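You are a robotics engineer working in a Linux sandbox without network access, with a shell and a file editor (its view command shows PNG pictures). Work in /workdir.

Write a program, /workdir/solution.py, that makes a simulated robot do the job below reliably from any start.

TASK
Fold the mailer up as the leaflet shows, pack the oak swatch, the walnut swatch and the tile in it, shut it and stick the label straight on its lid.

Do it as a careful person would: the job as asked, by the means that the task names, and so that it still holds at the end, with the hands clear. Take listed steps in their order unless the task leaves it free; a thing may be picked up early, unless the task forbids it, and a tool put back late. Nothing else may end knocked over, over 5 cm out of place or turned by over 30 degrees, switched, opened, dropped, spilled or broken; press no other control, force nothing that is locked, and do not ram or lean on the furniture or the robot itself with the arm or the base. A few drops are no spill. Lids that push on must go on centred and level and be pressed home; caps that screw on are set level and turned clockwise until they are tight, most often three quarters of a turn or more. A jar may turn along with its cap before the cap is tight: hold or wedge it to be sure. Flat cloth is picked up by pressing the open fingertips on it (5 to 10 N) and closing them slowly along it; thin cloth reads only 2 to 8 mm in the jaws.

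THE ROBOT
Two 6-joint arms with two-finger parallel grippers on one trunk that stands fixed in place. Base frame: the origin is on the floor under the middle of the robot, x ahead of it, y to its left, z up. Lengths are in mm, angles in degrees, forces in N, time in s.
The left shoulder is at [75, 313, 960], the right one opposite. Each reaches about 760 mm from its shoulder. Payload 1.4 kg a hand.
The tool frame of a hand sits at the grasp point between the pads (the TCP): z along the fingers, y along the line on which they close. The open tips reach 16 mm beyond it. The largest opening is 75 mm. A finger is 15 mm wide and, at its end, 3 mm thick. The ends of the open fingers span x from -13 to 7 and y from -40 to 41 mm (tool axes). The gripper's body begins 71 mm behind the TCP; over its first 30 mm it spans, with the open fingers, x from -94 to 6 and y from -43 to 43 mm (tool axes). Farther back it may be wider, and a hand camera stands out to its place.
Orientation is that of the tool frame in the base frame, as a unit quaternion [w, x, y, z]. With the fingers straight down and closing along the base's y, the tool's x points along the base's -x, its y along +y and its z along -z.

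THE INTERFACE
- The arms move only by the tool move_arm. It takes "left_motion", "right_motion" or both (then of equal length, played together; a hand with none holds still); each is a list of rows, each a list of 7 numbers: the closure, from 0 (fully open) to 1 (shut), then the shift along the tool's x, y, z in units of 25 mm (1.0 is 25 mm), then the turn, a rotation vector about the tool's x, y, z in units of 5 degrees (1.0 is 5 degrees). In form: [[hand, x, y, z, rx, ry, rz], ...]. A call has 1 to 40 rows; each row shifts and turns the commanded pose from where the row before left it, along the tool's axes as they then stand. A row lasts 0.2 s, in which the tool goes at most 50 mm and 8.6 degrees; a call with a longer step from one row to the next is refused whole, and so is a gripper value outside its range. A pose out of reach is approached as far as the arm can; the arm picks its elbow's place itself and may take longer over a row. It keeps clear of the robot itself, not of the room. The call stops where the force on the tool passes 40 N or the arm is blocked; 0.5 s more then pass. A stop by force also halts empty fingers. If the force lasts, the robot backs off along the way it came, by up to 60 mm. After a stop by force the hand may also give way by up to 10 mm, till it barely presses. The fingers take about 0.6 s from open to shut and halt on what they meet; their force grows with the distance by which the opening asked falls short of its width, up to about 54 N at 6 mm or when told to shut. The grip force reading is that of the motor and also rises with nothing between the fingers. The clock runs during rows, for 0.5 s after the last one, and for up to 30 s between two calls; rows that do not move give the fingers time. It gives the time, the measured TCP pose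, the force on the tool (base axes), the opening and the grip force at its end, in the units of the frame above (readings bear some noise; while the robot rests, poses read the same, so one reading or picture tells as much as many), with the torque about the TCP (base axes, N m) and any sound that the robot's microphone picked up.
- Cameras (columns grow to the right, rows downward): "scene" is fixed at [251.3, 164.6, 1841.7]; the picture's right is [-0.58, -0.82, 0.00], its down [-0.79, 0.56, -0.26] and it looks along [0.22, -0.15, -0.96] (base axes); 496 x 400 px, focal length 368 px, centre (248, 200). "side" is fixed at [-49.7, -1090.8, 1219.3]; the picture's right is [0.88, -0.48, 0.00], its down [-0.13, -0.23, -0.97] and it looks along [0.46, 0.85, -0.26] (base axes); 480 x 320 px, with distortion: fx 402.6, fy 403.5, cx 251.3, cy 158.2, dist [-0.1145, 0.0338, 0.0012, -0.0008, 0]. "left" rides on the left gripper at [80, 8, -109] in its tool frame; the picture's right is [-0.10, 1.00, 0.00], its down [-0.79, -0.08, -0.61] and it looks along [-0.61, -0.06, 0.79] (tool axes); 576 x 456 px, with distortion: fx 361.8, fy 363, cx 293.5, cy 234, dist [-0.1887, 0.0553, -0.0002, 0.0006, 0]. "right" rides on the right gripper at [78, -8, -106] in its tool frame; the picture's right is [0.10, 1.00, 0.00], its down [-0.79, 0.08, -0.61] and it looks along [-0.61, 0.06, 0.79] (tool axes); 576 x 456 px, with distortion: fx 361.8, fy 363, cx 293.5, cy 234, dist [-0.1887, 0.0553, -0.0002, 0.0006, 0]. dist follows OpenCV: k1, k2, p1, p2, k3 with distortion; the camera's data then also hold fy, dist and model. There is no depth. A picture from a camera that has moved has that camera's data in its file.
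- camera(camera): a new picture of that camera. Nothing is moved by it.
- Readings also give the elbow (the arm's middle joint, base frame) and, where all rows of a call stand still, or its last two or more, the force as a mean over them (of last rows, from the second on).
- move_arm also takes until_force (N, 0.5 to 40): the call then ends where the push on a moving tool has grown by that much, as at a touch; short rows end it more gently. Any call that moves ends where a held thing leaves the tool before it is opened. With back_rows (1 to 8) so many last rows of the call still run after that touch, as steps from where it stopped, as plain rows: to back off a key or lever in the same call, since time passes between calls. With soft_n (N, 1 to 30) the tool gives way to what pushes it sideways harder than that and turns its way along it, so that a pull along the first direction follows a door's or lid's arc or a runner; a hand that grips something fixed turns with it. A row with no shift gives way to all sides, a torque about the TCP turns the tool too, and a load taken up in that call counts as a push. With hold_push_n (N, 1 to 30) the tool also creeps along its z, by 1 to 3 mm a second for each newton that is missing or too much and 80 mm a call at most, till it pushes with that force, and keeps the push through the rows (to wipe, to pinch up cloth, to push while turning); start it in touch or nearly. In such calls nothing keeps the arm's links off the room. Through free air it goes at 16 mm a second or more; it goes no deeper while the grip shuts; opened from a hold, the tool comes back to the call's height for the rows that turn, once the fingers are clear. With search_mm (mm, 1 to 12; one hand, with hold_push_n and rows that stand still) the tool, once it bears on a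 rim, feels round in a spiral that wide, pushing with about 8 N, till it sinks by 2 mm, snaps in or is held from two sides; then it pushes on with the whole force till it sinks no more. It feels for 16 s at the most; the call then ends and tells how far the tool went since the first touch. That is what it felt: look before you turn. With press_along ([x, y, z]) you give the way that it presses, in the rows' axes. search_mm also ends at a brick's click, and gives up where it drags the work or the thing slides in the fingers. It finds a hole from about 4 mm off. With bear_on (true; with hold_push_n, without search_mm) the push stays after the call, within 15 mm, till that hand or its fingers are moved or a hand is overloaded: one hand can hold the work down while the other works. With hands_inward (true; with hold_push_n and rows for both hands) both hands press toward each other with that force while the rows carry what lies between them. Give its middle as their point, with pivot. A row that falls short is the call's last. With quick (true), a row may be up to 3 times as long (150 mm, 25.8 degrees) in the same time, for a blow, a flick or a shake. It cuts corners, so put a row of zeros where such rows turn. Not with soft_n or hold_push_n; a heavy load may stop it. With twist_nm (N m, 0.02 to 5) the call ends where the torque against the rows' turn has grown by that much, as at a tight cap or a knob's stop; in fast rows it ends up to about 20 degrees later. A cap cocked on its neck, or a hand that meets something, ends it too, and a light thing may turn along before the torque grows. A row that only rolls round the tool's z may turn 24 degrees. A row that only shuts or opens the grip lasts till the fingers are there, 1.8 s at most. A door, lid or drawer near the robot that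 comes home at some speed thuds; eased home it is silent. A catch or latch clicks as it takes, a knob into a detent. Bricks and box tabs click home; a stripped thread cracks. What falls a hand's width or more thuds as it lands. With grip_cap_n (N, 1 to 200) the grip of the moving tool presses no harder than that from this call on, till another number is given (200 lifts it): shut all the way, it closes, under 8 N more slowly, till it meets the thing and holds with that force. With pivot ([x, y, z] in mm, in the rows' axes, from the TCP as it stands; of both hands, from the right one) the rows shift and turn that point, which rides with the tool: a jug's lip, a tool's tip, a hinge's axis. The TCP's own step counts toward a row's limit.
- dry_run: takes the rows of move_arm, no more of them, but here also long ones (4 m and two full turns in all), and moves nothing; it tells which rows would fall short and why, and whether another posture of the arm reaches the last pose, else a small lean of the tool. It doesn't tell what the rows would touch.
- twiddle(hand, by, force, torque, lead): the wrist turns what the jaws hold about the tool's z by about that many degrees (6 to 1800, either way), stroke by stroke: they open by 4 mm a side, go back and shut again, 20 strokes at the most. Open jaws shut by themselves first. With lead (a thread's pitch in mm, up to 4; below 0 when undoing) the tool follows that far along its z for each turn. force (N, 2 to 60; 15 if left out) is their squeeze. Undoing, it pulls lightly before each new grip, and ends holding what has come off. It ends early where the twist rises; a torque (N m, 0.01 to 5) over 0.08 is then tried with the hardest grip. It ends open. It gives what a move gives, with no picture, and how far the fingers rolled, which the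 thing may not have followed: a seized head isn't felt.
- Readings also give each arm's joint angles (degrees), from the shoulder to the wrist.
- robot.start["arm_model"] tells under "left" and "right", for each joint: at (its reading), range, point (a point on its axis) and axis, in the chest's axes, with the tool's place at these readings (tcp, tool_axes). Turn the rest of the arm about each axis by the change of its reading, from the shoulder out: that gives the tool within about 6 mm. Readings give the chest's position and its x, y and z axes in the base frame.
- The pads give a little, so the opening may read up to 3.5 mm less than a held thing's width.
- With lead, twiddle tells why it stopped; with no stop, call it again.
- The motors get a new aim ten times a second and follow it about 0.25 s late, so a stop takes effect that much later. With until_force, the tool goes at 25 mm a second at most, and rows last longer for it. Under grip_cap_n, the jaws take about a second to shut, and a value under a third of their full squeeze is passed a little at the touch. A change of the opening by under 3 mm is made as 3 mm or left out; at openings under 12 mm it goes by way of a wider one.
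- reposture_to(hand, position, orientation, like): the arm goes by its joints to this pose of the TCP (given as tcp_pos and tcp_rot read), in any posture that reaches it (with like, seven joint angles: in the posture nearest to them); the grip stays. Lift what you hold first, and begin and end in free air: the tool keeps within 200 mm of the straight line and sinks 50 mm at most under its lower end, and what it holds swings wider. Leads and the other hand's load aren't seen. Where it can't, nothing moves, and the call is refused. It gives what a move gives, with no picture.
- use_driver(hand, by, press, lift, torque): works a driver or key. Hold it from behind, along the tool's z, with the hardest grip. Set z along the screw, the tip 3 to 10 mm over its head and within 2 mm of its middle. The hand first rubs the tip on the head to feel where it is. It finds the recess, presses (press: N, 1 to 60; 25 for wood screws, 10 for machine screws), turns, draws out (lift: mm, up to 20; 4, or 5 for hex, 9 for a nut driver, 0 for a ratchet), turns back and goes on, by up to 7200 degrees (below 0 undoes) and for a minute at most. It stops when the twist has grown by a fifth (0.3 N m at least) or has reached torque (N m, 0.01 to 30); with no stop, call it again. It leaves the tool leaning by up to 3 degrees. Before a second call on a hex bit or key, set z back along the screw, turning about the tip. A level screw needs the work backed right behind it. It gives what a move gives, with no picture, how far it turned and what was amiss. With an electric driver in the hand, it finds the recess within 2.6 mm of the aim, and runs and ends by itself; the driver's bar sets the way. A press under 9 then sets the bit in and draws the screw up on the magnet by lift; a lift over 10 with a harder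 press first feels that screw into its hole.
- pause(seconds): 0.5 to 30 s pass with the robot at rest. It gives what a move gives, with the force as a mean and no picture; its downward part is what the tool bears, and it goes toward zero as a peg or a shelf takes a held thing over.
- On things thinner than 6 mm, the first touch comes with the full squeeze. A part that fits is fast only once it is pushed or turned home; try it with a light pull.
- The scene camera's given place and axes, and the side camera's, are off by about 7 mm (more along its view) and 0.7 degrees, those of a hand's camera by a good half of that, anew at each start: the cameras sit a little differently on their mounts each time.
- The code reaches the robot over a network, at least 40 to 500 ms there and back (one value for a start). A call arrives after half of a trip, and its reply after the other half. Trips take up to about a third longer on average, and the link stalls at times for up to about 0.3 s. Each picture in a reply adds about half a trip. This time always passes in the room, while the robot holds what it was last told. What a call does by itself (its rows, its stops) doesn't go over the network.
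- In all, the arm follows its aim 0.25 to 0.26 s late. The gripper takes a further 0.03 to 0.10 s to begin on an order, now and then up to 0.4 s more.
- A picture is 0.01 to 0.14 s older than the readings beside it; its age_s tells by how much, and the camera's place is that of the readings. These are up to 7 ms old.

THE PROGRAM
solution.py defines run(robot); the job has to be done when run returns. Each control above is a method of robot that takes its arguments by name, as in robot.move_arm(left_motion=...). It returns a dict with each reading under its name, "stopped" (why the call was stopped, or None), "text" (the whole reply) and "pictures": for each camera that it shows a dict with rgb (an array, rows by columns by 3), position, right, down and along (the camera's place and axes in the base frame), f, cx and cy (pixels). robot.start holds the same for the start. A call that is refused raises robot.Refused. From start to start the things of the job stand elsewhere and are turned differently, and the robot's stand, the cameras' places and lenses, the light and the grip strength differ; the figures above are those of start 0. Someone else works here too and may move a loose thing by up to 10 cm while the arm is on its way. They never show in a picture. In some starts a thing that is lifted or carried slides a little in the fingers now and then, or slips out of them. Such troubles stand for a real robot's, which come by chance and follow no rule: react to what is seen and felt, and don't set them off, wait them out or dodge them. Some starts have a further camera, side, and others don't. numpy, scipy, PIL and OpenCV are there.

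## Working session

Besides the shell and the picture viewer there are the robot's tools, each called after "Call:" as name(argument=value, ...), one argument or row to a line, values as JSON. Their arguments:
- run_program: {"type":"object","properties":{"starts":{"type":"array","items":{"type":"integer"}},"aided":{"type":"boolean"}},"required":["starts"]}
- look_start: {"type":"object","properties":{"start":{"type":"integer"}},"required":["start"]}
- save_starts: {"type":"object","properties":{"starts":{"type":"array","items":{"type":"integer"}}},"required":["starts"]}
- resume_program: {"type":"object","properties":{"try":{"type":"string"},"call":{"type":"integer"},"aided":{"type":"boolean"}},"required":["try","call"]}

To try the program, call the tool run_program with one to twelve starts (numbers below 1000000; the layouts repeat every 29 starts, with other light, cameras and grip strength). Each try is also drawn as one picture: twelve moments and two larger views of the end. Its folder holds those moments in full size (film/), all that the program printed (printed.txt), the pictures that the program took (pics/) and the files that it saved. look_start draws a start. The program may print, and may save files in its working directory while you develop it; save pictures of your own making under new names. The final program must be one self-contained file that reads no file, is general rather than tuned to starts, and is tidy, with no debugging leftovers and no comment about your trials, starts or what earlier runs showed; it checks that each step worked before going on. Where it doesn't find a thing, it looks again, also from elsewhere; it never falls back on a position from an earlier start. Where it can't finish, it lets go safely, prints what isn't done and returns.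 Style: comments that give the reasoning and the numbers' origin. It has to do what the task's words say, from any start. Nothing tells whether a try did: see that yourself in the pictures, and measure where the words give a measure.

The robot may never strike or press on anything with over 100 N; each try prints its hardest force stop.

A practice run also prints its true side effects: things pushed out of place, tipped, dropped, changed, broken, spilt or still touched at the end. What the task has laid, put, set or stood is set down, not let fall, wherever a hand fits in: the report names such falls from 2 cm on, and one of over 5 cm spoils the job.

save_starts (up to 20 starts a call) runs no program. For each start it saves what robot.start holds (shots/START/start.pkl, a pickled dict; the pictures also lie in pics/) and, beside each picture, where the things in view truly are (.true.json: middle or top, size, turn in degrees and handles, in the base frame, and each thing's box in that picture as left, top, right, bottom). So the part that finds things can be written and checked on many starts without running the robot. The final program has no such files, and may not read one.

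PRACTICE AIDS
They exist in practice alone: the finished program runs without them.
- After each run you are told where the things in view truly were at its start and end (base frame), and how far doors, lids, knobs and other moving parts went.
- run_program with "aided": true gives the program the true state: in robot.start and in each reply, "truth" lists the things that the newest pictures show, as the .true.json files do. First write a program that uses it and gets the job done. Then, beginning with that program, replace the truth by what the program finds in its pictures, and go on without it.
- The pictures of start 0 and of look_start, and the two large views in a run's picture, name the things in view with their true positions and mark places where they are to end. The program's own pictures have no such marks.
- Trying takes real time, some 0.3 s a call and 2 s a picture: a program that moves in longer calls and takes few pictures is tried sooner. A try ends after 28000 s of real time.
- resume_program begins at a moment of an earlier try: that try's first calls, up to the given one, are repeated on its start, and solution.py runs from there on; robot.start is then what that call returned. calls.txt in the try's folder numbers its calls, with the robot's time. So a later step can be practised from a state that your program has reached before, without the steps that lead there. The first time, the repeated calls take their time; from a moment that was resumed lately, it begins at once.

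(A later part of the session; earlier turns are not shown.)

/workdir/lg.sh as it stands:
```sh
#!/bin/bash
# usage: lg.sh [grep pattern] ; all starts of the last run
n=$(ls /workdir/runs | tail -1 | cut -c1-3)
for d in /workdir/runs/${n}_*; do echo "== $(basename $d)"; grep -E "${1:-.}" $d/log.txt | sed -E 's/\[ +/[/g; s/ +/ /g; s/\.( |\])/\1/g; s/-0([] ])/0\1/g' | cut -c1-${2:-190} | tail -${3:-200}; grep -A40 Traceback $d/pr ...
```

```bash
cd /workdir && cat src/i_fold.py src/j_pack.py src/k_shut.py
```

```text
# ---------------------------------------------------------------- folding


class Folder(Mover):
    """The leaflet's steps 2 to 5."""

    def fold_front(self, to):
        """With the blank sideways: the left hand holds the floor, a right finger pushes the wall over."""
        mailer, arm = self.mailer, self.right
        crease = Crease(mailer, "front")

        def finger(angle, effort=0.0, radius=42):
            opening = np.interp(angle, (40, 90), (45, 20))
            return crease.pose(crease.polar(25, radius, angle, -CARD / 2), 60, 20, opening, -1,
                               effort * crease_moment("front", angle) / radius * crease.radial(angle + 90))

        self.press({self.left: bearing_on(mailer.point(0, 26, CARD), tool(mailer.yaw, 20, -35), -Z)})
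        self.approach(arm, crease.pose(crease.flat(25, 74, 2), 60, 20, 45, -1), Z * 25)
        self.move(arm, finger(3, radius=48), step=6)
        self.move(arm, *[finger(angle, .8) for angle in np.linspace(15, to, 12)], step=8, rest=1)
        self.body.settle(arm, only=[crease.radial(to + 90)], within=.8)
        self.dwell()
        arm.trim = np.zeros(6)
        self.move(arm, *[finger(angle) for angle in np.linspace(to - 10, 60, 6)], finger(60).but(Z * 55), step=12)
        self.lift_off(self.left)

    def fold_back(self, to):
        """The left hand grips lid and tuck flap as one and drives the back wall over, the lid leaning back."""
        mailer, arm = self.mailer, self.left
        crease = Crease(mailer, "back")
        edge, grip = TUCK_EDGE - HALF_WIDTH, TUCK_HINGE - LID_HINGE - 14

        def lower_finger(point, slope, opening=70):
            return crease.pose(point, slope, 20, opening, -1)

        def holding(back, lid, opening=0.0, effort=1.0):
            """back is the wall's angle, lid the lid's over the table."""
            hinge = crease.polar(0, WALL, back)
            pose = crease.pose(hinge + grip * crease.radial(lid), lid, 20, opening)
            moment = effort * crease_moment("lid", lid - back)
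            push = (effort * crease_moment("back", back) - moment) / WALL * crease.radial(back + 90)
            return pose.but(push=push, moment=np.cross(hinge - pose.p, push) + moment * crease.axis)

        self.press({self.right: mailer.pose((0, -50, CARD + 2.4), -90, 20, 0, 44)})
        # Along the table the fingertip passes clear under the tuck crease, in whose groove it would catch.
        self.approach(arm, lower_finger(crease.flat(0, edge + 12, 2), 55), Z * 25)
        self.move(arm, lower_finger(crease.flat(0, WALL + grip - 3, 1), 55), step=8, rest=1)
        self.body.settle(arm, within=2, rounds=2)
        spot = crease.polar(0, WALL, 18) + grip * crease.radial(32)
        self.move(arm, lower_finger(spot, 35), lower_finger(spot, 35, 0), step=8, rest=2)
        self.move(arm, *[holding(back, min(back + 10, 60)) for back in np.linspace(30, to, 13)], step=10, rest=1)
        self.body.settle(arm, only=[crease.radial(to + 90)])
        self.dwell()
        arm.trim = np.zeros(6)
        self.move(arm, *[holding(back, 60 - (to - back) / 3, 0, (back - 90) / (to - 90))
                         for back in np.linspace(to - 5, 90, 6)], step=10, rest=1)
        free = arm.goal.but(opening=40)
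        self.move(arm, free, free.back(90), step=20)
        self.lift_off(self.right, height=80)

    def wall_grip(self, arm, mailer, opening=0.0):
        """Jaws on the upright front wall, at the arm's own end of it and leaning away from the other end."""
        return mailer.pose((-50 * arm.side, -HALF_WIDTH, 40), -90 * arm.side, 33, 0, opening)

    def grip_wall(self, arm):
        pose = self.wall_grip(arm, self.mailer, 40)
        self.approach(arm, pose.but(self.mailer.axes @ (0, -6, 0)), Z * 45, within=2)
        self.move(arm, pose, pose.but(opening=0), rest=2, step=6)

    def let_go(self, arm, opening=30, way=Z * 50):
        """Ease all push where the hand stands, open and withdraw."""
        here = Pose(arm.at().p, arm.goal.R, arm.goal.opening)
        arm.trim = np.zeros(6)
        self.move(arm, here, here.but(opening=opening), rest=1, step=8)
        self.move(arm, here.but(way, opening), step=15)

    def carry(self, goal):
        """The left hand takes the mailer by its front wall to the goal, a little above the table."""
        arm, start = self.left, self.mailer
        self.grip_wall(arm)
        way = [self.wall_grip(arm, start.toward(goal, t)).but(Z * 22) for t in np.linspace(0, 1, 8)]
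        self.move(arm, *way, step=12)
        self.room.mailer = start.toward(goal, 1)
        self.set_down(self.wall_grip(arm, self.mailer), 0)
        self.let_go(arm)

    def fold_ear(self, arm, wall, to):
        """Pinch the ear from above and turn the hand about its crease. The grip keeps the wall upright, too."""
        mailer, s = self.mailer, -arm.side
        t, flip, tilt = (-1, 0, 5) if wall == "front" else (1, 180, 33)

        def holding(angle, opening=0.0, effort=0.0):
            along = vec(s * cos(angle), -t * sin(angle), 0)
            pose = mailer.pose(vec(s * EAR_HINGE, t * HALF_WIDTH, 44) + 35 * along, bearing(along) - 90 + flip, tilt,
                               0, opening)
            return pose.but(moment=-s * t * Z * effort * crease_moment("left back ear", angle))

        # Where the wrist can't roll back as far as the ear stands, the jaws meet it askew.
        name = "%s %s ear" % (arm.name, wall)
        first = next((angle for angle in np.arange(mailer.angles[name], to, 5)
                      if arm.solve(holding(angle), spare=6) is not None), to)
        start = holding(first, 34 + .4 * (first - mailer.angles[name]))
        start = start.but((mailer.on(name, s * 125, t * 108) - start.p) * (1, 1, 0))
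        self.approach(arm, start, -start.R[:, 2] * 45, within=2)
        self.move(arm, start.but(opening=0), holding(first), step=6, rest=2)
        self.move(arm, *[holding(angle, 0, 1) for angle in np.linspace(first + 10, to, 12)], step=8, rest=1)
        self.body.settle(arm, within=1.5, rounds=2)
        self.dwell()
        self.move(arm, *[holding(angle) for angle in np.linspace(to - 10, 90, 5)], step=8, rest=1)
        self.let_go(arm, 24, -arm.goal.R[:, 2] * 45)

    def roll_side(self, arm):
        """Raise the outer wall and roll the inner wall over the ears, in one stroke of the inner finger."""
        mailer, s, side, holder = self.mailer, -arm.side, arm.name, self.body.other(arm)
        crease = Crease(mailer, side + " outer")

        def shape(outer, roll):
            return mailer.folded({side + " outer": outer, side + " top": roll / 2, side + " inner": roll / 2})

        def raising(outer):
            """Until the inner wall is steeper than the finger's back, its edge rides on that."""
            roll = .4 * outer
            edge = shape(outer, roll).on(side + " inner", s * SIDE_EDGE, -7, -CARD / 2)
            slope = max(outer + roll, 55)
            tip = edge - 19 * crease.radial(slope) - 3 * crease.radial(slope + 90)
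            tip[2] = max(tip[2], mailer.origin[2] + 4)
            return crease.pose(tip, 43, 25, np.interp(outer, (45, 80), (0, 66)), 1)

        def rolling(roll, squeeze=0.0):
            """From 90 degrees on, the outer finger keeps the outer wall from springing back."""
            tip = shape(90, roll).on(side + " inner", s * 206, -7, -CARD / 2)
            slope = np.interp(roll, (40, 90, 140), (45, 60, 88))
            width = ((crease.origin - tip) @ crease.out + CARD / 2) / sin(slope)
            opening = np.interp(roll, (65, 95), (66, width))
            pose = crease.pose(tip, slope, 25, opening, 1)
            return pose.but(opening=opening - squeeze, push=-Z * 2 * sin(roll))

        # The other hand holds the far back ear down on the floor, which keeps the back wall upright.
        def ear_grip(back, opening=0.0):
            pose = mailer.pose((-s * EAR_HINGE, 22, 42), 0, 25, 0, opening)
            return pose.swung(mailer.point(0, HALF_WIDTH), (back - 90) * mailer.axes[:, 0])

        grip = ear_grip(max(mailer.angles["back"], 92 * (mailer.angles[holder.name + " outer"] < 45)))
        self.approach(holder, ear_grip(mailer.angles["back"], 34), Z * 40, within=2)
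        self.move(holder, ear_grip(mailer.angles["back"]), rest=4, grip_cap_n=20)
        self.move(holder, grip.but(push=-Z * 8), step=4, rest=1)
        self.move(holder, grip.swung(mailer.point(-s * HALF_LENGTH, 0), -s * 6 * mailer.axes[:, 1]).but(push=-Z * 3),
                  step=6, rest=1)
        under = raising(10)
        self.approach(arm, under.but(crease.out * 28), Z * 30, within=2)
        self.move(arm, under, step=8)
        self.move(holder, grip.but(push=-Z * 10), step=6, rest=1)
        self.stroke(arm, *[raising(outer) for outer in range(20, 91, 10)], step=10, rest=1)
        for roll in ((45,55,65),(75,85,95),(105,115,125),(135,145,155),(165,175,180)):
            self.stroke(arm, *[rolling(r) for r in roll], step=8, rest=1)
            self.body.settle(arm, within=2, rounds=1)
        self.stroke(arm, rolling(180, 9), rest=3)
        self.dwell()
        # Under a light grip the pads slip down the double wall, and drag the inner wall's tabs to the floor.
        for cap, force in ((10, 8), (10, 20), (7, 20)):
            self.body.move(arm, arm.goal.but(opening=0, push=-Z * force), rest=4, grip_cap_n=cap)
        self.let_go(arm, 30, Z * 70)
        self.move(arm, arm.goal.but(opening=0), grip_cap_n=200)
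        self.latch(arm)
        self.let_go(holder)
        self.move(holder, holder.goal, grip_cap_n=200)

    def latch(self, arm):
        """Press on the wall's top until its tabs have clicked into the floor."""
        mailer = self.mailer
        self.press({arm: bearing_on(mailer.point(-88 * arm.side, 0, 67), tool(mailer.yaw + 90, 5), -Z)}, 10)
        self.move(arm, arm.goal.but(push=-Z * 17), rest=3)
        self.lift_off(arm)

# ---------------------------------------------------------------- packing

# The samples lie side by side, clear of the wings and the tuck flap. The hand is too broad to set one
# down beside a wall, so the two light ones are set down nearer the middle and nudged outward.
PACKED_V = 5.0
PACKED_U = {"oak swatch": -51.0, "walnut swatch": 51.0, "tile": 0.0}
SET_DOWN_U = 18.0


class Packer(Folder):
    def pack(self, name):
        arm, box, mailer = self.left, self.room.things[name], self.mailer
        grasp = self.sample_grasp(name, tidy=True)
        if not self.take_sample(name, grasp):
            return False
        held = arm.at()
        del self.room.things[name]
        side = np.sign(PACKED_U[name])
        swivel = wrap(mailer.yaw + 180 - bearing(grasp.R[:, 1]))
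        spot = mailer.point(side * SET_DOWN_U, PACKED_V, CARD + SAMPLE[2] / 2)
        down = grasp.swung(box.centre, Z * swivel).but(spot - box.centre + Z * (held.p - grasp.p)[2], 0)
        self.move(arm, grasp.but(Z * 40, 0))
        self.approach(arm, down.but(Z * 85), Z * 15, within=2)
        # Between its neighbours there is room for the very tips only: they stay 4 mm higher.
        self.set_down(down.but(Z * 4 * (not side)), 49, 3 * abs(side))
        self.move(arm, down.but(Z * 26, 49), step=12)
        if side:
            self.nudge(side, abs(PACKED_U[name]))
        self.move(arm, arm.goal.but(Z * 85), step=20)
        return True

    def nudge(self, side, to):
        """Push a sample outward with the back of the shut fingers, which is broad enough to keep it square."""
        def pusher(u, w):
            return self.mailer.pose((side * (u - SAMPLE[1] / 2 - 5), 0, w), -side * 4, 22)

        self.move(self.left, pusher(SET_DOWN_U + 10, 30), pusher(SET_DOWN_U - 7, 30), pusher(SET_DOWN_U - 7, 9), step=12,
                  rest=1)
        self.body.settle(self.left, within=1.5)
        self.move(self.left, pusher(to - 3, 9), step=5, rest=1)
        self.move(self.left, pusher(to, 9), rest=1)
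        self.body.settle(self.left, within=1)
        self.move(self.left, pusher(to - 15, 12), step=8)

# ---------------------------------------------------------------- shutting


class Shutter(Packer):
    """The leaflet's steps 6 and 7."""

    def raise_lid(self):
        """The left hand holds the box; a right finger behind the wing draws the lid up, and past upright."""
        mailer, arm = self.mailer, self.right
        hinge = Crease(mailer, "lid", -1)

        def behind(lid, clear=0.0):
            return hinge.pose(hinge.polar(WING_HINGE + 18, 78, lid, -CARD / 2 - clear), max(lid, 0), 40, 60, -1)

        lid = mailer.angles["lid"]
        self.grip_wall(self.left)
        self.move(self.left, self.left.goal.but(push=-Z * 6))
        start = behind(lid).but(-hinge.up * (12 - 25 * sin(min(lid, 0))))
        self.approach(arm, start, -start.R[:, 2] * 45, within=2)
        self.stroke(arm, *[behind(angle) for angle in np.linspace(lid + 10, 20, 7)], step=8, rest=1)
        self.dwell()
        self.stroke(arm, behind(0, 12), behind(0, 12).back(50), step=12)
        self.let_go(self.left)

    def hold_lid(self, arm):
        """Pinch lid and tuck flap as one from above, hold them upright and press the box down by them."""
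        hinge = Crease(self.mailer, "lid", arm.side)

        def holding(lid, opening=0.0):
            return hinge.pose(hinge.polar(-38 * arm.side, 93, lid), max(lid, 0), 35, opening)

        lid = self.mailer.angles["lid"]
        start = holding(lid, 60)
        self.approach(arm, start, Z * 85, within=2)
        self.move(arm, holding(lid, 10), holding(0), step=6, rest=2)
        self.move(arm, holding(0).but(push=-Z * 10), rest=1)
        self.body.settle(arm, only=(X, Y))

    def fold_wing(self, arm, to):
        """With the lid held upright, shut fingers push the wing round its crease."""
        mailer, s, name = self.mailer.folded({"lid": 0}), -arm.side, arm.name + " wing"
        crease, holder = Crease(mailer, name), self.body.other(arm)

        def finger(angle, effort=0.0, clear=0.0):
            R = tool(mailer.yaw + 90 + s * np.interp(angle, (60, 150), (90, 22)), 56)
            return bearing_on(crease.polar(LID_HINGE + 66, 42, angle, -CARD / 2 - clear), R, crease.radial(angle + 90), 0,
                              effort * crease_moment(name, angle) / 42)

        self.hold_lid(holder)
        first = mailer.angles[name]
        start = finger(first, 0, 22)
        self.approach(arm, start, -start.R[:, 2] * 30, within=2)
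        self.move(arm, *[finger(angle, .6) for angle in np.linspace(first + 5, to - 4, 12)], step=8, rest=1)
        self.move(arm, finger(to, .6), rest=1)
        self.body.settle(arm, only=[crease.radial(to + 90)], within=.8)
        self.dwell()
        arm.trim = np.zeros(6)
        self.move(arm, *[finger(angle) for angle in np.linspace(to - 10, 85, 5)], finger(85, 0, 25), step=10)
        self.let_go(holder, 40, Z * 85)

    def fold_tuck(self, to):
        """Pinch the tuck flap at its free edge and turn it over, while the lid leans back to make way."""
        mailer, arm = self.mailer, self.left

        def holding(angle, lid, opening=0.0, effort=0.0):
            crease = Crease(mailer.folded({"lid": lid}), "tuck")
            pose = crease.pose(crease.polar(-32, 26, angle), angle, 10, opening)
            moment = effort * crease_moment("tuck", angle)
            push = (effort * crease_moment("lid", lid) - moment) / (TUCK_HINGE - LID_HINGE) * crease.up
            return pose.but(push=push - 2 * effort * crease.out,
                            moment=moment * crease.axis + np.cross(crease.flat(-32, 0) - pose.p, push))

        self.hold_rim()
        first, lid = mailer.angles["tuck"], mailer.angles["lid"]
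        start = holding(first, lid, 44)
        start = Pose(start.p, holding(max(first, 18 - lid), lid).R, 44)
        self.approach(arm, start, -start.R[:, 2] * 45, within=2)
        self.move(arm, start.but(opening=0), rest=2)
        begin = max(first, 18 - lid)
        self.move(arm, *[holding(begin + (to - begin) * t, lid + (86 - to - lid) * t, 0, 1) for t in np.linspace(.1, 1, 12)],
                  step=8, rest=1)
        self.body.settle(arm, within=2, rounds=2)
        self.dwell()
        self.move(arm, *[holding(angle, 86 - angle) for angle in np.linspace(to - 10, 80, 6)], step=10, rest=1)
        self.let_go(arm, 24, -arm.goal.R[:, 2] * 50)
        self.lift_off(self.right)

    def hold_rim(self):
        """The right hand holds the box down by the top of its side wall, leaning well away from the lid."""
        mailer = self.mailer
        self.press({self.right: bearing_on(mailer.point(87.5, -30, 66), tool(mailer.yaw + 160, 62), -Z)}, 10)

    def shut_lid(self):
        """The rear finger pushes the lid down; the front finger holds the tuck flap in till it is behind the wall."""
        mailer, arm, depth = self.mailer, self.left, 33
        hinge = Crease(mailer, "lid")

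        def pushing(lid, lean=0, opening=FULL_OPENING, force=1.2, radius=TUCK_HINGE - LID_HINGE - depth):
            return hinge.pose(hinge.polar(-15, radius, lid, -CARD / 2), lean, 22, opening, -1,
                              force * hinge.radial(lid + 90))

        def tucking(lid, tuck):
            """Both fingertips at the same depth down either side of the crease."""
            half = 90 - tuck / 2
            return pushing(lid, lid - half, 2 * depth * sin(half) + CARD * cos(half))

        lid = mailer.angles["lid"]
        self.hold_rim()
        self.approach(arm, pushing(lid, force=0, radius=92).but(-hinge.up * 10), Z * 45, within=2)
        self.stroke(arm, *[pushing(angle, radius=92 - angle * .3) for angle in np.linspace(10, 48, 5)], step=8, rest=1)
        self.body.settle(arm, within=1.5, rounds=2)
        self.stroke(arm, tucking(48, 85), step=5, rest=3, grip_cap_n=20)
        self.stroke(arm, *[tucking(47, tuck) for tuck in (95, 105, 115, 125, 135)], step=4, rest=2)
        self.body.settle(arm, within=1.5, rounds=2)
        self.stroke(arm, *[tucking(lid, 135) for lid in (54, 61, 68)], step=4, rest=1)
        self.body.settle(arm, within=1.5, rounds=3)
        self.stroke(arm, pushing(70, 30, 38, 2.5), pushing(72, 15, 50, 3), pushing(74, 5, 62, 3), step=3, rest=1)
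        self.lift_off(self.right)
        self.stroke(arm, pushing(82, 0, 70, 3), pushing(90, 0, 75, 3), step=6, rest=1, grip_cap_n=200)
        self.move(arm, pushing(90, force=10), rest=2)
        self.dwell()
        self.lift_off(arm, height=70)
```

```bash
cd /workdir && cat src/l_label.py src/x_dev.py; for f in e19 e23 e27 e28 e29 e31; do echo "#### $f"; cat $f.py; done; cat mock.py off.py lg2.sh
```

```text
# ---------------------------------------------------------------- the label

LABEL = vec(80, 70, 0.3)
PEEL_EDGE = -11.5       # where the label leaves the feeder, from its middle; 24 mm stand out
CORNER = vec(31, 11)    # the fingertips hold it this far beside its middle, and this far from that line
LID_TOP = 65.0


class LabelGrip:
    """Jaws above and below a near corner of the label (end 1: the right one).

    The camera is on their right (side 1) or left, and skew turns them in their own plane."""

    def __init__(self, end, side, skew):
        self.end, self.side, self.skew = end, side, skew

    def holding(self, label, slope, opening=0.0):
        """The label lies flat but for that corner, which is bent up by the slope."""
        place = vec(self.end * CORNER[0], PEEL_EDGE - CORNER[1] * cos(slope), CORNER[1] * sin(slope))
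        return Pose(label.centre + label.axes @ place,
                    tool(label.yaw + 90 + 90 * self.side, self.skew, self.side * (slope - 90)), opening)

    def taking(self, label, slope):
        """Before the label, with the lower fingertip under it, gripping it, peeling it, and clear of the feeder."""
        grip, axes = self.holding(label, slope), label.axes * (self.end, 1, 1)
        lower = label.centre + axes @ (CORNER[0], PEEL_EDGE - CORNER[1] - 2, -7)
        under = Pose(lower + 15 * grip.R[:, 1] * np.sign(grip.R[2, 1]), grip.R, 30)
        peeled = grip.swung(label.centre + axes @ (24, 0, 0), -14 * self.end * axes[:, 1])
        return [under.but(axes @ (0, -30, 0)), under, grip, peeled,
                peeled.but(axes @ (-12, 0, 40)), peeled.but(axes @ (-20, 0, 85))]

    def laying(self, label, slope):
        """The label slopes straight out of the jaws, so its far edge touches first; then it is let down flat."""
        edge, R = label.centre + label.axes @ (0, LABEL[1] / 2, 0), self.holding(label, slope).R

        def hanging(angle):
            hinge = edge + (LABEL[1] / 2 - PEEL_EDGE) * label.axes @ (0, -cos(angle), sin(angle))
            return Pose(self.holding(label, slope).p + hinge - label.centre - PEEL_EDGE * label.axes[:, 1], R)

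        return [hanging(slope).but(Z * 45)] + [hanging(angle) for angle in np.linspace(slope + 6, 0, 6)]


class Labeller(Shutter):
    """The leaflet's step 8."""

    def label_place(self):
        """In the middle of the lid, to be read from the front."""
        return Box(self.mailer.point(0, 0, LID_TOP), LABEL, self.mailer.axes)

    def laying_slope(self, grip):
        """The flattest slope at which the hand can lay the label, or None."""
        return next((slope for slope in (22, 28, 35, 42)
                     if self.room.margin(self.right, grip.laying(self.label_place(), slope), ("lid",)) > 3), None)

    def take_label(self, label):
        """Peel the label off by a corner. Pulled by the middle or straight out, it takes the feeder along."""
        arm, found = self.right, []
        for side, skew in ((-1, -15), (-1, -30), (-1, -45), (1, 15), (1, 30), (1, 0)):
            grip = LabelGrip(1, side, skew)
            found += [(abs(skew + 15) + abs(slope - 33), grip, slope) for slope in (25, 33, 42, 52)
                      if self.room.margin(arm, grip.taking(label, slope), ("feeder",)) > 14 and self.laying_slope(grip)]
        if not found:
            raise Trouble("the label is out of reach")
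        _, grip, slope = min(found, key=lambda each: each[0])
        before, under, held, *away = grip.taking(label, slope)
        self.approach(arm, before, label.axes @ (0, -10, 25))
        self.move(arm, under, step=8, rest=1)
        self.body.settle(arm, within=1.5)
        self.move(arm, under.toward(held, .5), held, step=3, rest=2)
        self.move(arm, *[pose.but(push=Z * 1.5) for pose in away], step=4, rest=1)
        return grip

    def lay_label(self, grip):
        """Lay the label down, pin it with the left hand and draw the right one out from under its corner."""
        arm, place = self.right, self.label_place()
        over, *down = grip.laying(place, self.laying_slope(grip))
        self.approach(arm, over, Z * 30)
        self.move(arm, down[0], step=8, rest=1)
        self.body.settle(arm, within=1)
        self.look()
        self.move(arm, *down[1:], step=3, rest=1)
        self.look()
        self.press({self.left: bearing_on(self.mailer.point(-18, 8, LID_TOP), tool(self.mailer.yaw - 20, 42), -Z)}, 8)
        up = arm.goal.R[:, 1] * np.sign(arm.goal.R[2, 1])
        free = arm.goal.but(up * 7, 14)
        self.move(arm, free, rest=1)
        self.look()
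        self.move(arm, free.but(place.axes @ (0, -30, 3)), free.but(place.axes @ (20, -45, 30)), step=6)
        self.lift_off(self.left)

    def dab(self, u, v):
        return bearing_on(self.mailer.point(u, v, LID_TOP), tool(self.mailer.yaw + 45, 24), -Z)

    def smooth_label(self):
        """Press it on all over, from the middle outward. Rubbing would push the light box about."""
        arm = self.left
        self.approach(arm, self.dab(0, 0).but(Z * 8))
        for u in (0, 16, 32, -16, -32):
            for v in (0, 24, -24):
                pose = self.dab(u, v)
                self.move(arm, pose.but(Z * 10), pose, pose.but(push=-Z * 10), step=8, rest=2)
                self.move(arm, pose, pose.but(Z * 10), step=8)
        self.lift_off(arm)

# ---------------------------------------------------------------- dev only
import os, pickle, re, time, sys
np.set_printoptions(precision=1, suppress=True, linewidth=200)
START = int((re.findall(r'start(\d+)', os.getcwd()) or [0])[0])
SHORT={'front':'F','back':'B','right front ear':'RFe','left front ear':'LFe','right back ear':'RBe','left back ear':'LBe','right outer':'Ro','left outer':'Lo','right top':'Rt','left top':'Lt','right inner':'Ri','left inner':'Li','lid':'lid','tuck':'tuck','right wing':'Rw','left wing':'Lw'}
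def mine(n):
    n=n[7:].replace('wall top','top').replace(' wall','').replace(' flap','').replace('lid wing','wing'); return n
def log(*a):
    with open('log.txt','a') as f: f.write(' '.join(str(x) for x in a)+'\n')
class Dev:
    """wraps the robot: counts calls, keeps the newest truth"""
    def __init__(s,robot):
        s.r=robot; s.start=robot.start; s.Refused=robot.Refused; s.n=0; s.things={}; s.ang={}; s.fresh=set(); s.take(robot.start); s.shots=[]; s.t=0
    def take(s,r):
        t=r.get('truth',[]); s.fresh=set()
        for x in (t.get('things',[]) if isinstance(t,dict) else t):
            s.things[x['name']]=x
            if x['name'].startswith('mailer ') and 'now' in x: s.ang[mine(x['name'])]=x['now']; s.fresh.add(mine(x['name']))
        s.t=r.get('t',getattr(s,'t',0))
    def __getattr__(s,name):
        def call(**k):
            r=getattr(s.r,name)(**k); s.n+=1; s.take(r)
            for key,v in r.items():
                if 'reach' in key or 'sound' in key or 'heard' in key: log('!! #%d'%s.n,key,str(v)[:160])
            for line in str(r.get('text','')).splitlines():
                if re.search(r'click|thud|crack|heard|sound|microph',line): log('!! #%d'%s.n,line[:140])
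            if r.get('stopped'): log('!! #%d stopped'%s.n,r['stopped'])
            return r
        return call
    def load(s,body):
        c=pickle.load(open('/workdir/cache/cal_%d.pkl'%START,'rb')); s.c=c
        for a in body.arms: a.error=c['err'][a.name].copy(); body.anchor(a)
    def tomine(s,p):
        (o,y),(o2,y2)=s.c['true'],s.c['mine']; return o2+turn(Z*(y2-y))@(np.array(p,float)-o)
    def mailer(s):
        m=s.things['mailer']; return Mailer(s.tomine([*m['centre'][:2],740]),m['yaw']+s.c['mine'][1]-s.c['true'][1],s.ang)
    def state(s):
        m=s.things.get('mailer')
        return ' '.join('%s%s%g'%(SHORT[n],'=' if n in s.fresh else '~',round(s.ang[n])) for n in SHORT if abs(s.ang.get(n,0))>=1)+(' | %g %g %g y%g t%g'%(*m['centre'],m['yaw'],m['tilt']) if m else '')
    def show(s,body,arm,M,tag=''):
        P=arm.at(); log('#%d'%s.n,tag,arm.name[0],M.own(P.p),'e',(P.p-arm.goal.p)@M.axes,'F',np.round(np.array(body.reply[arm.name+'_ft_force'])@M.axes),s.state())
    def snap(s,body,cam,tag=''):
        r=s.camera(camera=cam); s.shots.append(dict(cam=cam,pic=r['pictures'][cam],reply={k:v for k,v in body.reply.items() if k not in('pictures','text','truth')},ang=dict(s.ang),fresh=set(s.fresh),things=dict(s.things),tag=tag))
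        pickle.dump(s.shots,open('shots.pkl','wb'))
    def save(s,body,name,extra=None):
        os.makedirs('st',exist_ok=True)
        pickle.dump(dict(arms=[a.__dict__|dict(goal=a.goal.__dict__) for a in body.arms],ang=s.ang,things=s.things,n=s.n,extra=extra,c=getattr(s,'c',None)),open('state_%s.pkl'%name if name else 'st/%d.pkl'%s.n,'wb'))
        if name: log('== saved',name,'at call',s.n,'t',s.t)
    def restore(s,body,path):
        d=pickle.load(open(path,'rb')); s.ang=d['ang']|s.ang; s.things=d['things']|s.things; s.n=d['n']; s.c=d['c']
        for a,x in zip(body.arms,d['arms']): a.__dict__.update(x); a.goal=Pose(**x['goal'])
        return d['extra']
EDGE={0:353,14:303,22:295,24:195}
class Aided:
    """truth in place of vision"""
    def setup(s,path=None):
        d=s.robot
        if path: s.room.__dict__.update({k:v for k,v in d.restore(s.body,'/workdir/runs/'+path).items()}); s.room.table=Box(*s.room.table); s.room.things={k:Box(*v) for k,v in s.room.things.items()}; s.room.mailer=Mailer(*s.room.mailer)
        else:
            d.load(s.body); e=EDGE[START%29]; o=d.tomine((e+350,-15,720)); s.room.table=Box(o,(700,1300,40))
            s.room.things['leaflet']=Box(d.tomine((e+450+150,0,900)),(300,520,320))
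            s.look_label(); s.look(False)
        play=Body.play
        def logged(b,tracks,rest=0,**o):
            r=play(b,tracks,rest,**o)
            if MOCK:
                for a in tracks:
                    q=a.solve(a.goal,-9); a.q=q+a.flex(q,a.goal); a.read_pose=a.chain(a.q)[:2]; a.keep=a.q
                for a in b.arms:
                    if hasattr(a,'keep'): a.q=a.keep
                for a,t in tracks.items():
                    o2=b.other(a); ob=arm_balls(o2,o2.joints(*o2.aim),o2.opening)
                    w=min((min(BEAM.gap(B[:-6])+15,ball_gap(B,ob)),i) for i,(q,op) in enumerate(t) for B in [arm_balls(a,q,op)])
                    if w[0]<12: log('!! commanded gap %.0f in row %d of %d'%(*w,len(t)),a.name)
                    w=min(a.leeway(q) for q,op in t)
                    if w<3: log('!! leeway %.1f'%w,a.name)
                    B=arm_balls(a,a.q,a.opening); w=ball_gap(B,arm_balls(o2,o2.q,o2.opening))
                    if w<12: log('!! hands gap %.0f'%w)
            if not MOCK: s.save(None)
            f=sys._getframe(1); names=[]
            while f and len(names)<9: names.append(f.f_code.co_name); f=f.f_back
            if 'travel' in names or 'settle' in names: return r
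            s.note(tracks,[n for n in names if n not in('move','move_both','swing','logged','stroke')][0]); return r
        Body.play=logged
        settle=Body.settle
        def settled(b,*arms,**o):
            r=settle(b,*arms,**o); s.note(arms,'settled'); return r
        Body.settle=settled
    def note(s,arms,tag):
        M=s.mailer; d=s.robot
        log('#%d'%d.n,tag,*['%s %s e%s F%s o%.0f'%(a.name[0],np.round(M.own(a.at().p)),np.round((a.at().p-a.goal.p)@M.axes),np.round(np.array(s.body.reply[a.name+'_ft_force'])@M.axes),a.opening) for a in arms],d.state())
    def look_label(s):
        d=s.robot; x=d.things['label']; R=turn(Z*x['yaw'])
        s.room.things['feeder']=Box(d.tomine(vec(*x['centre'][:2],778)+R@(0,48,0)),(120,118,76),R)
    def look(s,snap=True,expect=None):
        d=s.robot
        if MOCK and snap:
            if expect: s.room.mailer=expect
            return
        if snap: d.snap(s.body,'scene')
        s.room.mailer=d.mailer()
        for k in SAMPLES: x=d.things[k]; s.room.things[k]=Box(d.tomine(x['centre']),SAMPLE,turn(Z*x['yaw']))
        log('look',d.state())
    def save(s,name):
        r=s.room; B=lambda b:(b.centre,2*b.half,b.axes)
        s.robot.save(s.body,name,dict(table=B(r.table),things={k:B(v) for k,v in r.things.items()},mailer=(r.mailer.origin,r.mailer.yaw,r.mailer.angles)))
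MOCK='mock' in os.getcwd()
#### e19
class J(Aided,Folder): pass
def run(robot):
    j=J(Dev(robot)); j.setup(); L,R=j.body.arms; room=j.room
    j.go_home(L,R); j.look()
    S=Mailer((np.clip(room.edge+55,390,415),30,room.top),0); F=Mailer((425,70,room.top),-90)
    busy=np.vstack([footprint(stations(j.route(S))),footprint([F]),[S.point(u,v,8) for u in(-50,0,50) for v in(310,340)],[F.point(u,v,8) for u in(-260,-300) for v in(-50,0,50)]])
    for k in SAMPLES:
        if np.linalg.norm(busy-room.things[k].centre,axis=1).min()<55: j.park(k,busy); j.look()
    j.save('parked')
    for i in range(8):
        M=j.mailer
        if norm((M.origin-S.origin)[:2])<12 and abs(wrap(M.yaw))<5: break
        j.slide_once(S); a,b=j.route(S)[:2]; j.look(expect=a.toward(b,1/max(1,strokes_between(a,b))))
    j.go_home(L); j.save('sideways')
    j.start_flap(R,'front'); j.look(expect=j.mailer.folded({'front':13})); j.fold_front(150); j.go_home(R); j.look(expect=j.mailer.folded({'front':88})); j.save('front')
    j.start_flap(L,'tuck'); j.look(expect=j.mailer.folded({'tuck':13})); j.fold_back(152); j.look(expect=j.mailer.folded({'back':89,'lid':-45})); j.go_home(L,R); j.look(); j.save('back')
#### e23
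class J(Aided,Folder): pass
def run(robot):
    j=J(Dev(robot)); j.setup('042_start0/state_front.pkl'); L,R=j.body.arms; room=j.room
    j.start_flap(L,'tuck'); j.look(expect=j.mailer.folded({'tuck':13})); j.fold_back(148); room.mailer=j.mailer.folded({'back':82,'lid':-45}); j.go_home(L,R); j.look(); j.save('back')
    assert MOCK or j.mailer.angles['back']>70
    j.carry(Mailer((425,70,j.mailer.origin[2]),-90)); j.go_home(L); j.look(); j.save('carried')
    for arm in (R,L):
        o=j.body.other(arm); j.press({o:bearing_on(j.mailer.point(190*arm.side,0,CARD),tool(j.mailer.yaw+90,10),-Z)},12)
        for wall in ('front','back'):
            j.fold_ear(arm,wall,148); room.mailer=j.mailer.folded({arm.name+' '+wall+' ear':88})
        j.lift_off(o); j.go_home(arm,o); j.look(); j.save('ears_'+arm.name)
    for arm in (L,):
        j.roll_side(arm); room.mailer=j.mailer.folded({arm.name+' '+k:90 for k in('outer','top','inner')}); j.go_home(L,R); j.look(); j.save('side_'+arm.name)
#### e27
class J(Aided,Shutter): pass
def run(robot):
    j=J(Dev(robot)); j.setup('046_start0/state_box.pkl'); L,R=j.body.arms; room=j.room
    j.carry(Mailer((420,0,j.mailer.origin[2]),-90)); j.go_home(L); j.look()
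    for name in SAMPLES:
        j.pack(name); j.go_home(L); j.look(); M=j.mailer
        for k in SAMPLES*(not MOCK and name=='tile'): log("==",k,M.own(room.things[k].centre),wrap(room.things[k].yaw-M.yaw-90,180))
        for k in SAMPLES[:SAMPLES.index(name)+1]: room.things.pop(k,0)
    j.save('packed')
    look=j.look
    def look2(*a,**k):
        look(*a,**k)
        for n in SAMPLES: room.things.pop(n,0)
    j.look=look2
    for arm in (L,R):
        j.fold_wing(arm,152); room.mailer=j.mailer.folded({arm.name+' wing':90,'lid':5}); j.go_home(arm); j.look(); j.save('wing_'+arm.name)
    j.fold_tuck(140); room.mailer=j.mailer.folded({'tuck':80,'lid':3}); j.go_home(L); j.look(); j.save('tuck')
    j.look=lambda:None if MOCK else j.robot.snap(j.body,'scene')
    j.shut_lid(); room.mailer=j.mailer.folded({'lid':90}); j.go_home(L); look2(); j.dwell(); look2(); j.save('shut')
#### e28
class J(Aided,Shutter): pass
def run(robot):
    j=J(Dev(robot)); j.setup('050_start0/state_raised.pkl'); L,R=j.body.arms; room=j.room
    look=j.look
    def look2(*a,**k):
        look(*a,**k)
        for n in SAMPLES: room.things.pop(n,0)
    j.look=look2
    for arm in (L,R):
        j.fold_wing(arm,157); room.mailer=j.mailer.folded({arm.name+' wing':90,'lid':0}); j.go_home(arm,j.body.other(arm)); j.look(); j.save('wing_'+arm.name)
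        assert j.mailer.angles[arm.name+' wing']>75
    j.fold_tuck(140); room.mailer=j.mailer.folded({'tuck':80,'lid':3}); j.go_home(L,R); j.look(); j.save('tuck')
    assert j.mailer.angles['tuck']>60
    j.look=lambda:None if MOCK else j.robot.snap(j.body,'scene')
    j.shut_lid(); room.mailer=j.mailer.folded({'lid':90}); j.go_home(L,R); look2(); j.dwell(); look2(); j.save('shut')
#### e29
class J(Aided,Shutter): pass
def run(robot):
    j=J(Dev(robot)); j.setup('051_start0/state_tuck.pkl'); L,R=j.body.arms; room=j.room; d=j.robot
    j.shut_lid(); room.mailer=j.mailer.folded({'lid':90}); j.go_home(L,R); j.look(); j.save('shut')
    x=d.things['label']; c=d.tomine(x['centre']); A=turn(Z*x['yaw']); h=x['yaw']+90
    room.travel(R,Pose(c+A@(0,-50,50),tool(h,30),75)); d.snap(j.body,'right')
    room.travel(R,Pose(c+A@(0,-75,10),tool(h+90,0,-45),40)); d.snap(j.body,'right')
    room.travel(R,Pose(c+A@(0,-90,0),tool(h,45),75)); d.snap(j.body,'right')
    j.go_home(R)
    room.travel(L,j.mailer.pose((0,20,110),-30,10,0,75)); d.snap(j.body,'left')
    j.go_home(L); j.save('shut2')
#### e31
class J(Aided,Labeller): pass
def run(robot):
    j=J(Dev(robot)); j.setup('053_start0/state_shut2.pkl'); L,R=j.body.arms; room=j.room; d=j.robot
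    for n in SAMPLES: room.things.pop(n,0)
    def lab(tag=''):
        d.snap(j.body,'right'); x=d.things['label']; log('==',tag,j.mailer.own(d.tomine(x['centre'])),x['yaw'],x['tilt'],x['foot_top_z'],'feeder',d.things.get('label feeder',{}).get('centre'))
    j.look=lab
    x=d.things['label']; label=Box(d.tomine(x['centre']),LABEL,turn(Z*x['yaw'])); A=label.axes
    g=j.take_label(label); lab('held'); log('==',g.__dict__,j.laying_slope(g)); j.save('held')
    j.lay_label(g); j.go_home(R); d.snap(j.body,'left'); lab('laid')
    j.smooth_label(); room.travel(L,j.mailer.pose((0,30,130),-30,10,0,75)); d.snap(j.body,'left'); j.go_home(L); d.snap(j.body,'scene'); lab('end')
"""offline dry run of solution.py: perfect arms, nothing moves. usage: mock.py [state.pkl|start]"""
import sys,os,pickle,runpy,copy,traceback,numpy as np,json
from scipy.spatial.transform import Rotation as Rot
arg=sys.argv[1] if len(sys.argv)>1 else '0'
n=int(arg) if arg.isdigit() else 0
d='/tmp/mock_start%d'%n; os.makedirs(d,exist_ok=True); os.chdir(d)
if os.path.exists('log.txt'): os.remove('log.txt')
G=runpy.run_path('/workdir/solution.py')
class Refused(Exception): pass
class Robot:
    Refused=Refused
    def __init__(s):
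        s.start=pickle.load(open('/workdir/shots/%d/start.pkl'%(n%29),'rb'))
        if arg.isdigit(): s.start['truth']=json.load(open('/workdir/shots/%d/pics/000_scene.true.json'%(n%29)))['things']
        s.r={k:v for k,v in s.start.items() if k not in('truth',)}; s.arms={k:G['Arm'](k) for k in('left','right')}
        s.pose={k:(np.array(s.r[k+'_tcp_pos']),G['from_quaternion'](s.r[k+'_tcp_rot'])) for k in s.arms}; s.t=0
        if not arg.isdigit():
            for a in pickle.load(open('/workdir/'+arg,'rb'))['arms']: s.pose[a['name']]=a['aim']; s.put(a['name'],a['opening'])
            s.start=dict(s.r)
    def put(s,k,op):
        p,R=s.pose[k]; q=s.arms[k].joints(p,R); s.r[k+'_tcp_pos']=p; s.r[k+'_tcp_rot']=np.roll(Rot.from_matrix(R).as_quat(),1); s.r[k+'_joint angles']=np.insert(q,2,0); s.r[k+'_opening']=op
    def move_arm(s,left_motion=None,right_motion=None,**o):
        for k,m in(('left',left_motion),('right',right_motion)):
            if not m: continue
            p,R=s.pose[k]
            for r in m:
                r=np.array(r); assert np.linalg.norm(r[1:4])*25<=50 and np.linalg.norm(r[4:])*5<=8.6
                p=p+R@r[1:4]*25; R=R@G['turn'](r[4:]*5)
            s.pose[k]=p,R; s.put(k,75*(1-r[0]))
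            if s.arms[k].leeway(np.delete(s.r[k+'_joint angles'],2))<0: print('aim beyond limits',k,np.round(s.r[k+'_joint angles']))
        s.t+=.2*len(left_motion or right_motion)+.7; s.r['t']=s.t
        return dict(s.r,stopped=None)
    def camera(s,camera): return dict(s.r,stopped=None)
    def pause(s,seconds): return dict(s.r,stopped=None)
g=G['run'].__globals__
g['Body'].settle=lambda *a,**k:0
g['Dev'].snap=lambda *a,**k:None
g['Mover'].take_sample=lambda j,name,pose:(j.approach(j.left,pose,g['Z']*28),True)[1]
r=Robot()
try: G['run'](r); print('mock ok, t=%.0f'%r.t)
except Exception: print(''.join(l for l in traceback.format_exc().splitlines(True)[3:] if not set(l)<=set(' ~^\n'))[-700:]); os.system('tail -2 log.txt')
os.system('grep -A1 "!!" log.txt | grep -v ^-- | cut -c1-100')
import glob,pickle,json,time,os
exec(''.join(open(f).read() for f in sorted(glob.glob('/workdir/src/[a-w]_*.py'))))
np.set_printoptions(precision=1,suppress=True,linewidth=200)
class FakeRobot:
    def __init__(s,n=0): s.start=pickle.load(open('/workdir/shots/%d/start.pkl'%n,'rb'))
def world(F=(425,70,-90),angles=None,edge=353):
    j=Hands(FakeRobot()); r=j.room; r.table=Box((edge+350,-15,720),(700,1300,40)); r.things={'leaflet':Box((edge+600,0,900),(300,520,320))}
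    r.mailer=Mailer((F[0],F[1],740),F[2],angles or {'front':88,'back':82,'lid':-42,'tuck':5})
    return j
def put(arm,pose):
    arm.q=arm.solve(pose,-5); arm.opening=pose.opening; arm.goal=pose; arm.aim=arm.chain(arm.q)[:2]
def why(room,arm,pose,boxes,beside=None):
    q=arm.solve(pose,0)
    if q is None: return 'X'
    B=arm_balls(arm,q,pose.opening)
    d={k:b.gap(B) for k,b in boxes.items()}|{'other':ball_gap(B,room.other_balls(arm,beside)),'lee':4*arm.leeway(q),'elbow':q[2]-ELBOW_BENT,'beam':BEAM.gap(B[:-6])+15}
    k=min(d,key=d.get); return '%.0f%s'%(d[k],'' if d[k]>12 else ':'+k.replace('right ','').replace('left ',''))
#!/bin/bash
# like lg.sh but prints only the angles that changed
n=$(ls /workdir/runs | tail -1 | cut -c1-3)
for d in /workdir/runs/${n}_*; do echo "== $(basename $d)"; python3 - "$d" "${1:-.}" "${2:-400}" <<'PY'
import re,sys
last={};lm=None;out=[]
for l in open(sys.argv[1]+'/log.txt'):
    l=re.sub(r'-0([] ])',r'0\1',re.sub(r'\.( |\])',r'\1',re.sub(r' +',' ',re.sub(r'\[ +','[',l.rstrip()))))
    if not re.search(sys.argv[2],l) and not l.startswith(('!!','==')): continue
    if ' | ' in l or l.endswith('|'):
        h,m=l.rsplit('|',1); A=dict(re.findall(r' (\w+)[=~](-?\d+)',h)); h=re.sub(r' \w+[=~]-?\d+','',h)
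        ch=['%s=%s'%(k,A.get(k,'0')) for k in dict.fromkeys(list(A)+list(last)) if abs(int(A.get(k,0))-int(last.get(k,0)))>=2 or l.startswith('look') and abs(int(A.get(k,0)))>1]
        for c in ch: k,v=c.split('='); last[k]=v
        l=h.strip()+' '+' '.join(ch)+(' |'+m if m!=lm else ''); lm=m
    out.append(l[:220])
print('\n'.join(out[-int(sys.argv[3]):]))
PY
grep -A60 Traceback $d/printed.txt | tail -1; done; date +%H:%M
```

```bash
cd /workdir && cat mont.py crop.py; ls shots | wc -l; ls shots/3 shots/3/pics; python3 mont.py /tmp/m.png 4 1 $(for i in 0 1 2 3 4 5 6 7 8 9 10 11; do echo shots/$i/pics/000_scene.png; done); cat shots/3/pics/000_scene.true.json | head -c 2500; ls runs | tail -30 | tr '\n' ' '
```

```text
import sys,glob,os
from PIL import Image, ImageDraw
# usage: mont.py out cols scale files...
out,cols,sc=sys.argv[1],int(sys.argv[2]),float(sys.argv[3]); fs=sys.argv[4:]
ims=[Image.open(f).convert('RGB') for f in fs]
w=int(max(i.width for i in ims)*sc); h=int(max(i.height for i in ims)*sc)
M=Image.new('RGB',(w*cols,h*((len(ims)+cols-1)//cols)))
for k,(f,i) in enumerate(zip(fs,ims)):
    i=i.resize((int(i.width*sc),int(i.height*sc)),Image.LANCZOS); ImageDraw.Draw(i).text((3,3),os.path.basename(f),fill=(255,255,0))
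    M.paste(i,(k%cols*w,k//cols*h))
M.save(out)
import sys,numpy as np,cv2
out,cols,k,x0,y0,x1,y1=sys.argv[1],int(sys.argv[2]),float(sys.argv[3]),*map(int,sys.argv[4:8])
T=[cv2.resize(cv2.imread(f)[y0:y1,x0:x1],None,fx=k,fy=k,interpolation=cv2.INTER_CUBIC) for f in sys.argv[8:]]
for t,f in zip(T,sys.argv[8:]): cv2.putText(t,f.split('/')[-1][:-4],(2,12),0,.4,(0,255,255))
while len(T)%cols: T.append(T[0]*0)
cv2.imwrite(out,np.vstack([np.hstack(T[i:i+cols]) for i in range(0,len(T),cols)]))
49
shots/3:
pics
start.pkl

shots/3/pics:
000_left.json
000_left.png
000_left.true.json
000_right.json
000_right.png
000_right.true.json
000_scene.json
000_scene.png
000_scene.true.json
000_side.json
000_side.png
000_side.true.json
{"time_s": 0.0, "things": [{"name": "mailer", "centre": [475.0, 72.0, 741.0], "size": [186.0, 113.0, 3.0], "yaw": -113.0, "tilt": 0, "foot_top_z": [740.0, 743.0], "box": [191, 170, 250, 213]}, {"name": "oak swatch", "centre": [419.0, 481.0, 748.0], "size": [70.0, 45.0, 16.0], "yaw": 9.0, "tilt": 0, "foot_top_z": [740.0, 756.0], "box": [117, 265, 143, 290]}, {"name": "mailer inside", "top": [478.0, 70.0, 743.0], "size": [142.0, 86.0], "yaw": -113.0}, {"name": "walnut swatch", "centre": [462.0, 373.0, 748.0], "size": [70.0, 45.0, 16.0], "yaw": 73.0, "tilt": 0, "foot_top_z": [740.0, 756.0]}, {"name": "tile", "centre": [657.0, 247.0, 748.0], "size": [70.0, 45.0, 16.0], "yaw": -176.0, "tilt": 0, "foot_top_z": [740.0, 756.0], "box": [137, 168, 161, 192]}, {"name": "label", "centre": [528.0, -403.0, 815.0], "size": [80.0, 70.0, 0.0], "yaw": -82.0, "tilt": 0, "foot_top_z": [815.0, 816.0], "box": [303, 82, 333, 109]}, {"name": "mailer right front ear", "centre": [350.0, 0.0, 741.0], "handles": [[346.0, -20.0, 741.0]], "moves": "turns", "axis": [-0.92, 0.39, 0.0], "pivot":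 [358.0, 24.0, 741.0], "now": -0.0, "shut_open": [90.0, 0.0], "box": [249, 198, 267, 217]}, {"name": "mailer left front ear", "centre": [440.0, 211.0, 741.0], "handles": [[451.0, 228.0, 741.0]], "moves": "turns", "axis": [0.92, -0.39, 0.0], "pivot": [428.0, 189.0, 741.0], "now": -0.0, "shut_open": [90.0, 0.0], "box": [184, 214, 202, 232]}, {"name": "mailer right inner wall", "centre": [398.0, -107.0, 741.0], "handles": [[389.0, -128.0, 741.0]], "moves": "turns", "axis": [-0.92, 0.39, 0.0], "pivot": [411.0, -78.0, 741.0], "now": 0.0, "shut_open": [90.0, 0.0]}, {"name": "mailer right wall top", "centre": [412.0, -75.0, 741.0], "moves": "turns", "axis": [-0.92, 0.39, 0.0], "pivot": [413.0, -72.0, 741.0], "now": 0.0, "shut_open": [90.0, 0.0]}, {"name": "mailer right outer wall", "centre": [426.0, -43.0, 741.0], "moves": "turns", "axis": [-0.92, 0.39, 0.0], "pivot": [438.0, -14.0, 741.0], "now": -0.0, "shut_open": [90.0, 0.0], "box": [242, 166, 266, 200]}, {"name": "mailer front wall", "centre": [394.0, 106.0, 741.0], "moves": "turns", "axis": [0.39, 0.92, 0.0], "pivot": [423.0, 94.0, 741.0], "now": 0.0, "shut_open": [90.0, 0.0], "box": [199, 201, 254, 231]}, {"name": "mailer left wall top", "centre": [537.0, 219.0, 741.0], "moves": "turns", "axis": [0.92, -0.39, 0.0], "pivot": [536.0, 215.0, 741.0], "now": 0.0, "shut_open": [90.0, 0.0], "box": [172, 188, 180, 217]}, {"name": "mailer left outer wall", "033_start29 034_start0 035_start0 036_start0 037_start0 038_start0 039_start0 040_start0 041_start0 042_start0 043_start0 044_start0 045_start0 046_start0 047_start0 048_start0 049_start0 050_start0 051_start0 052_start0 053_start0 054_start0 054_start14 055_start0 056_start0 057_start0 058_start0 059_start0 060_start0 061_start0 
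```

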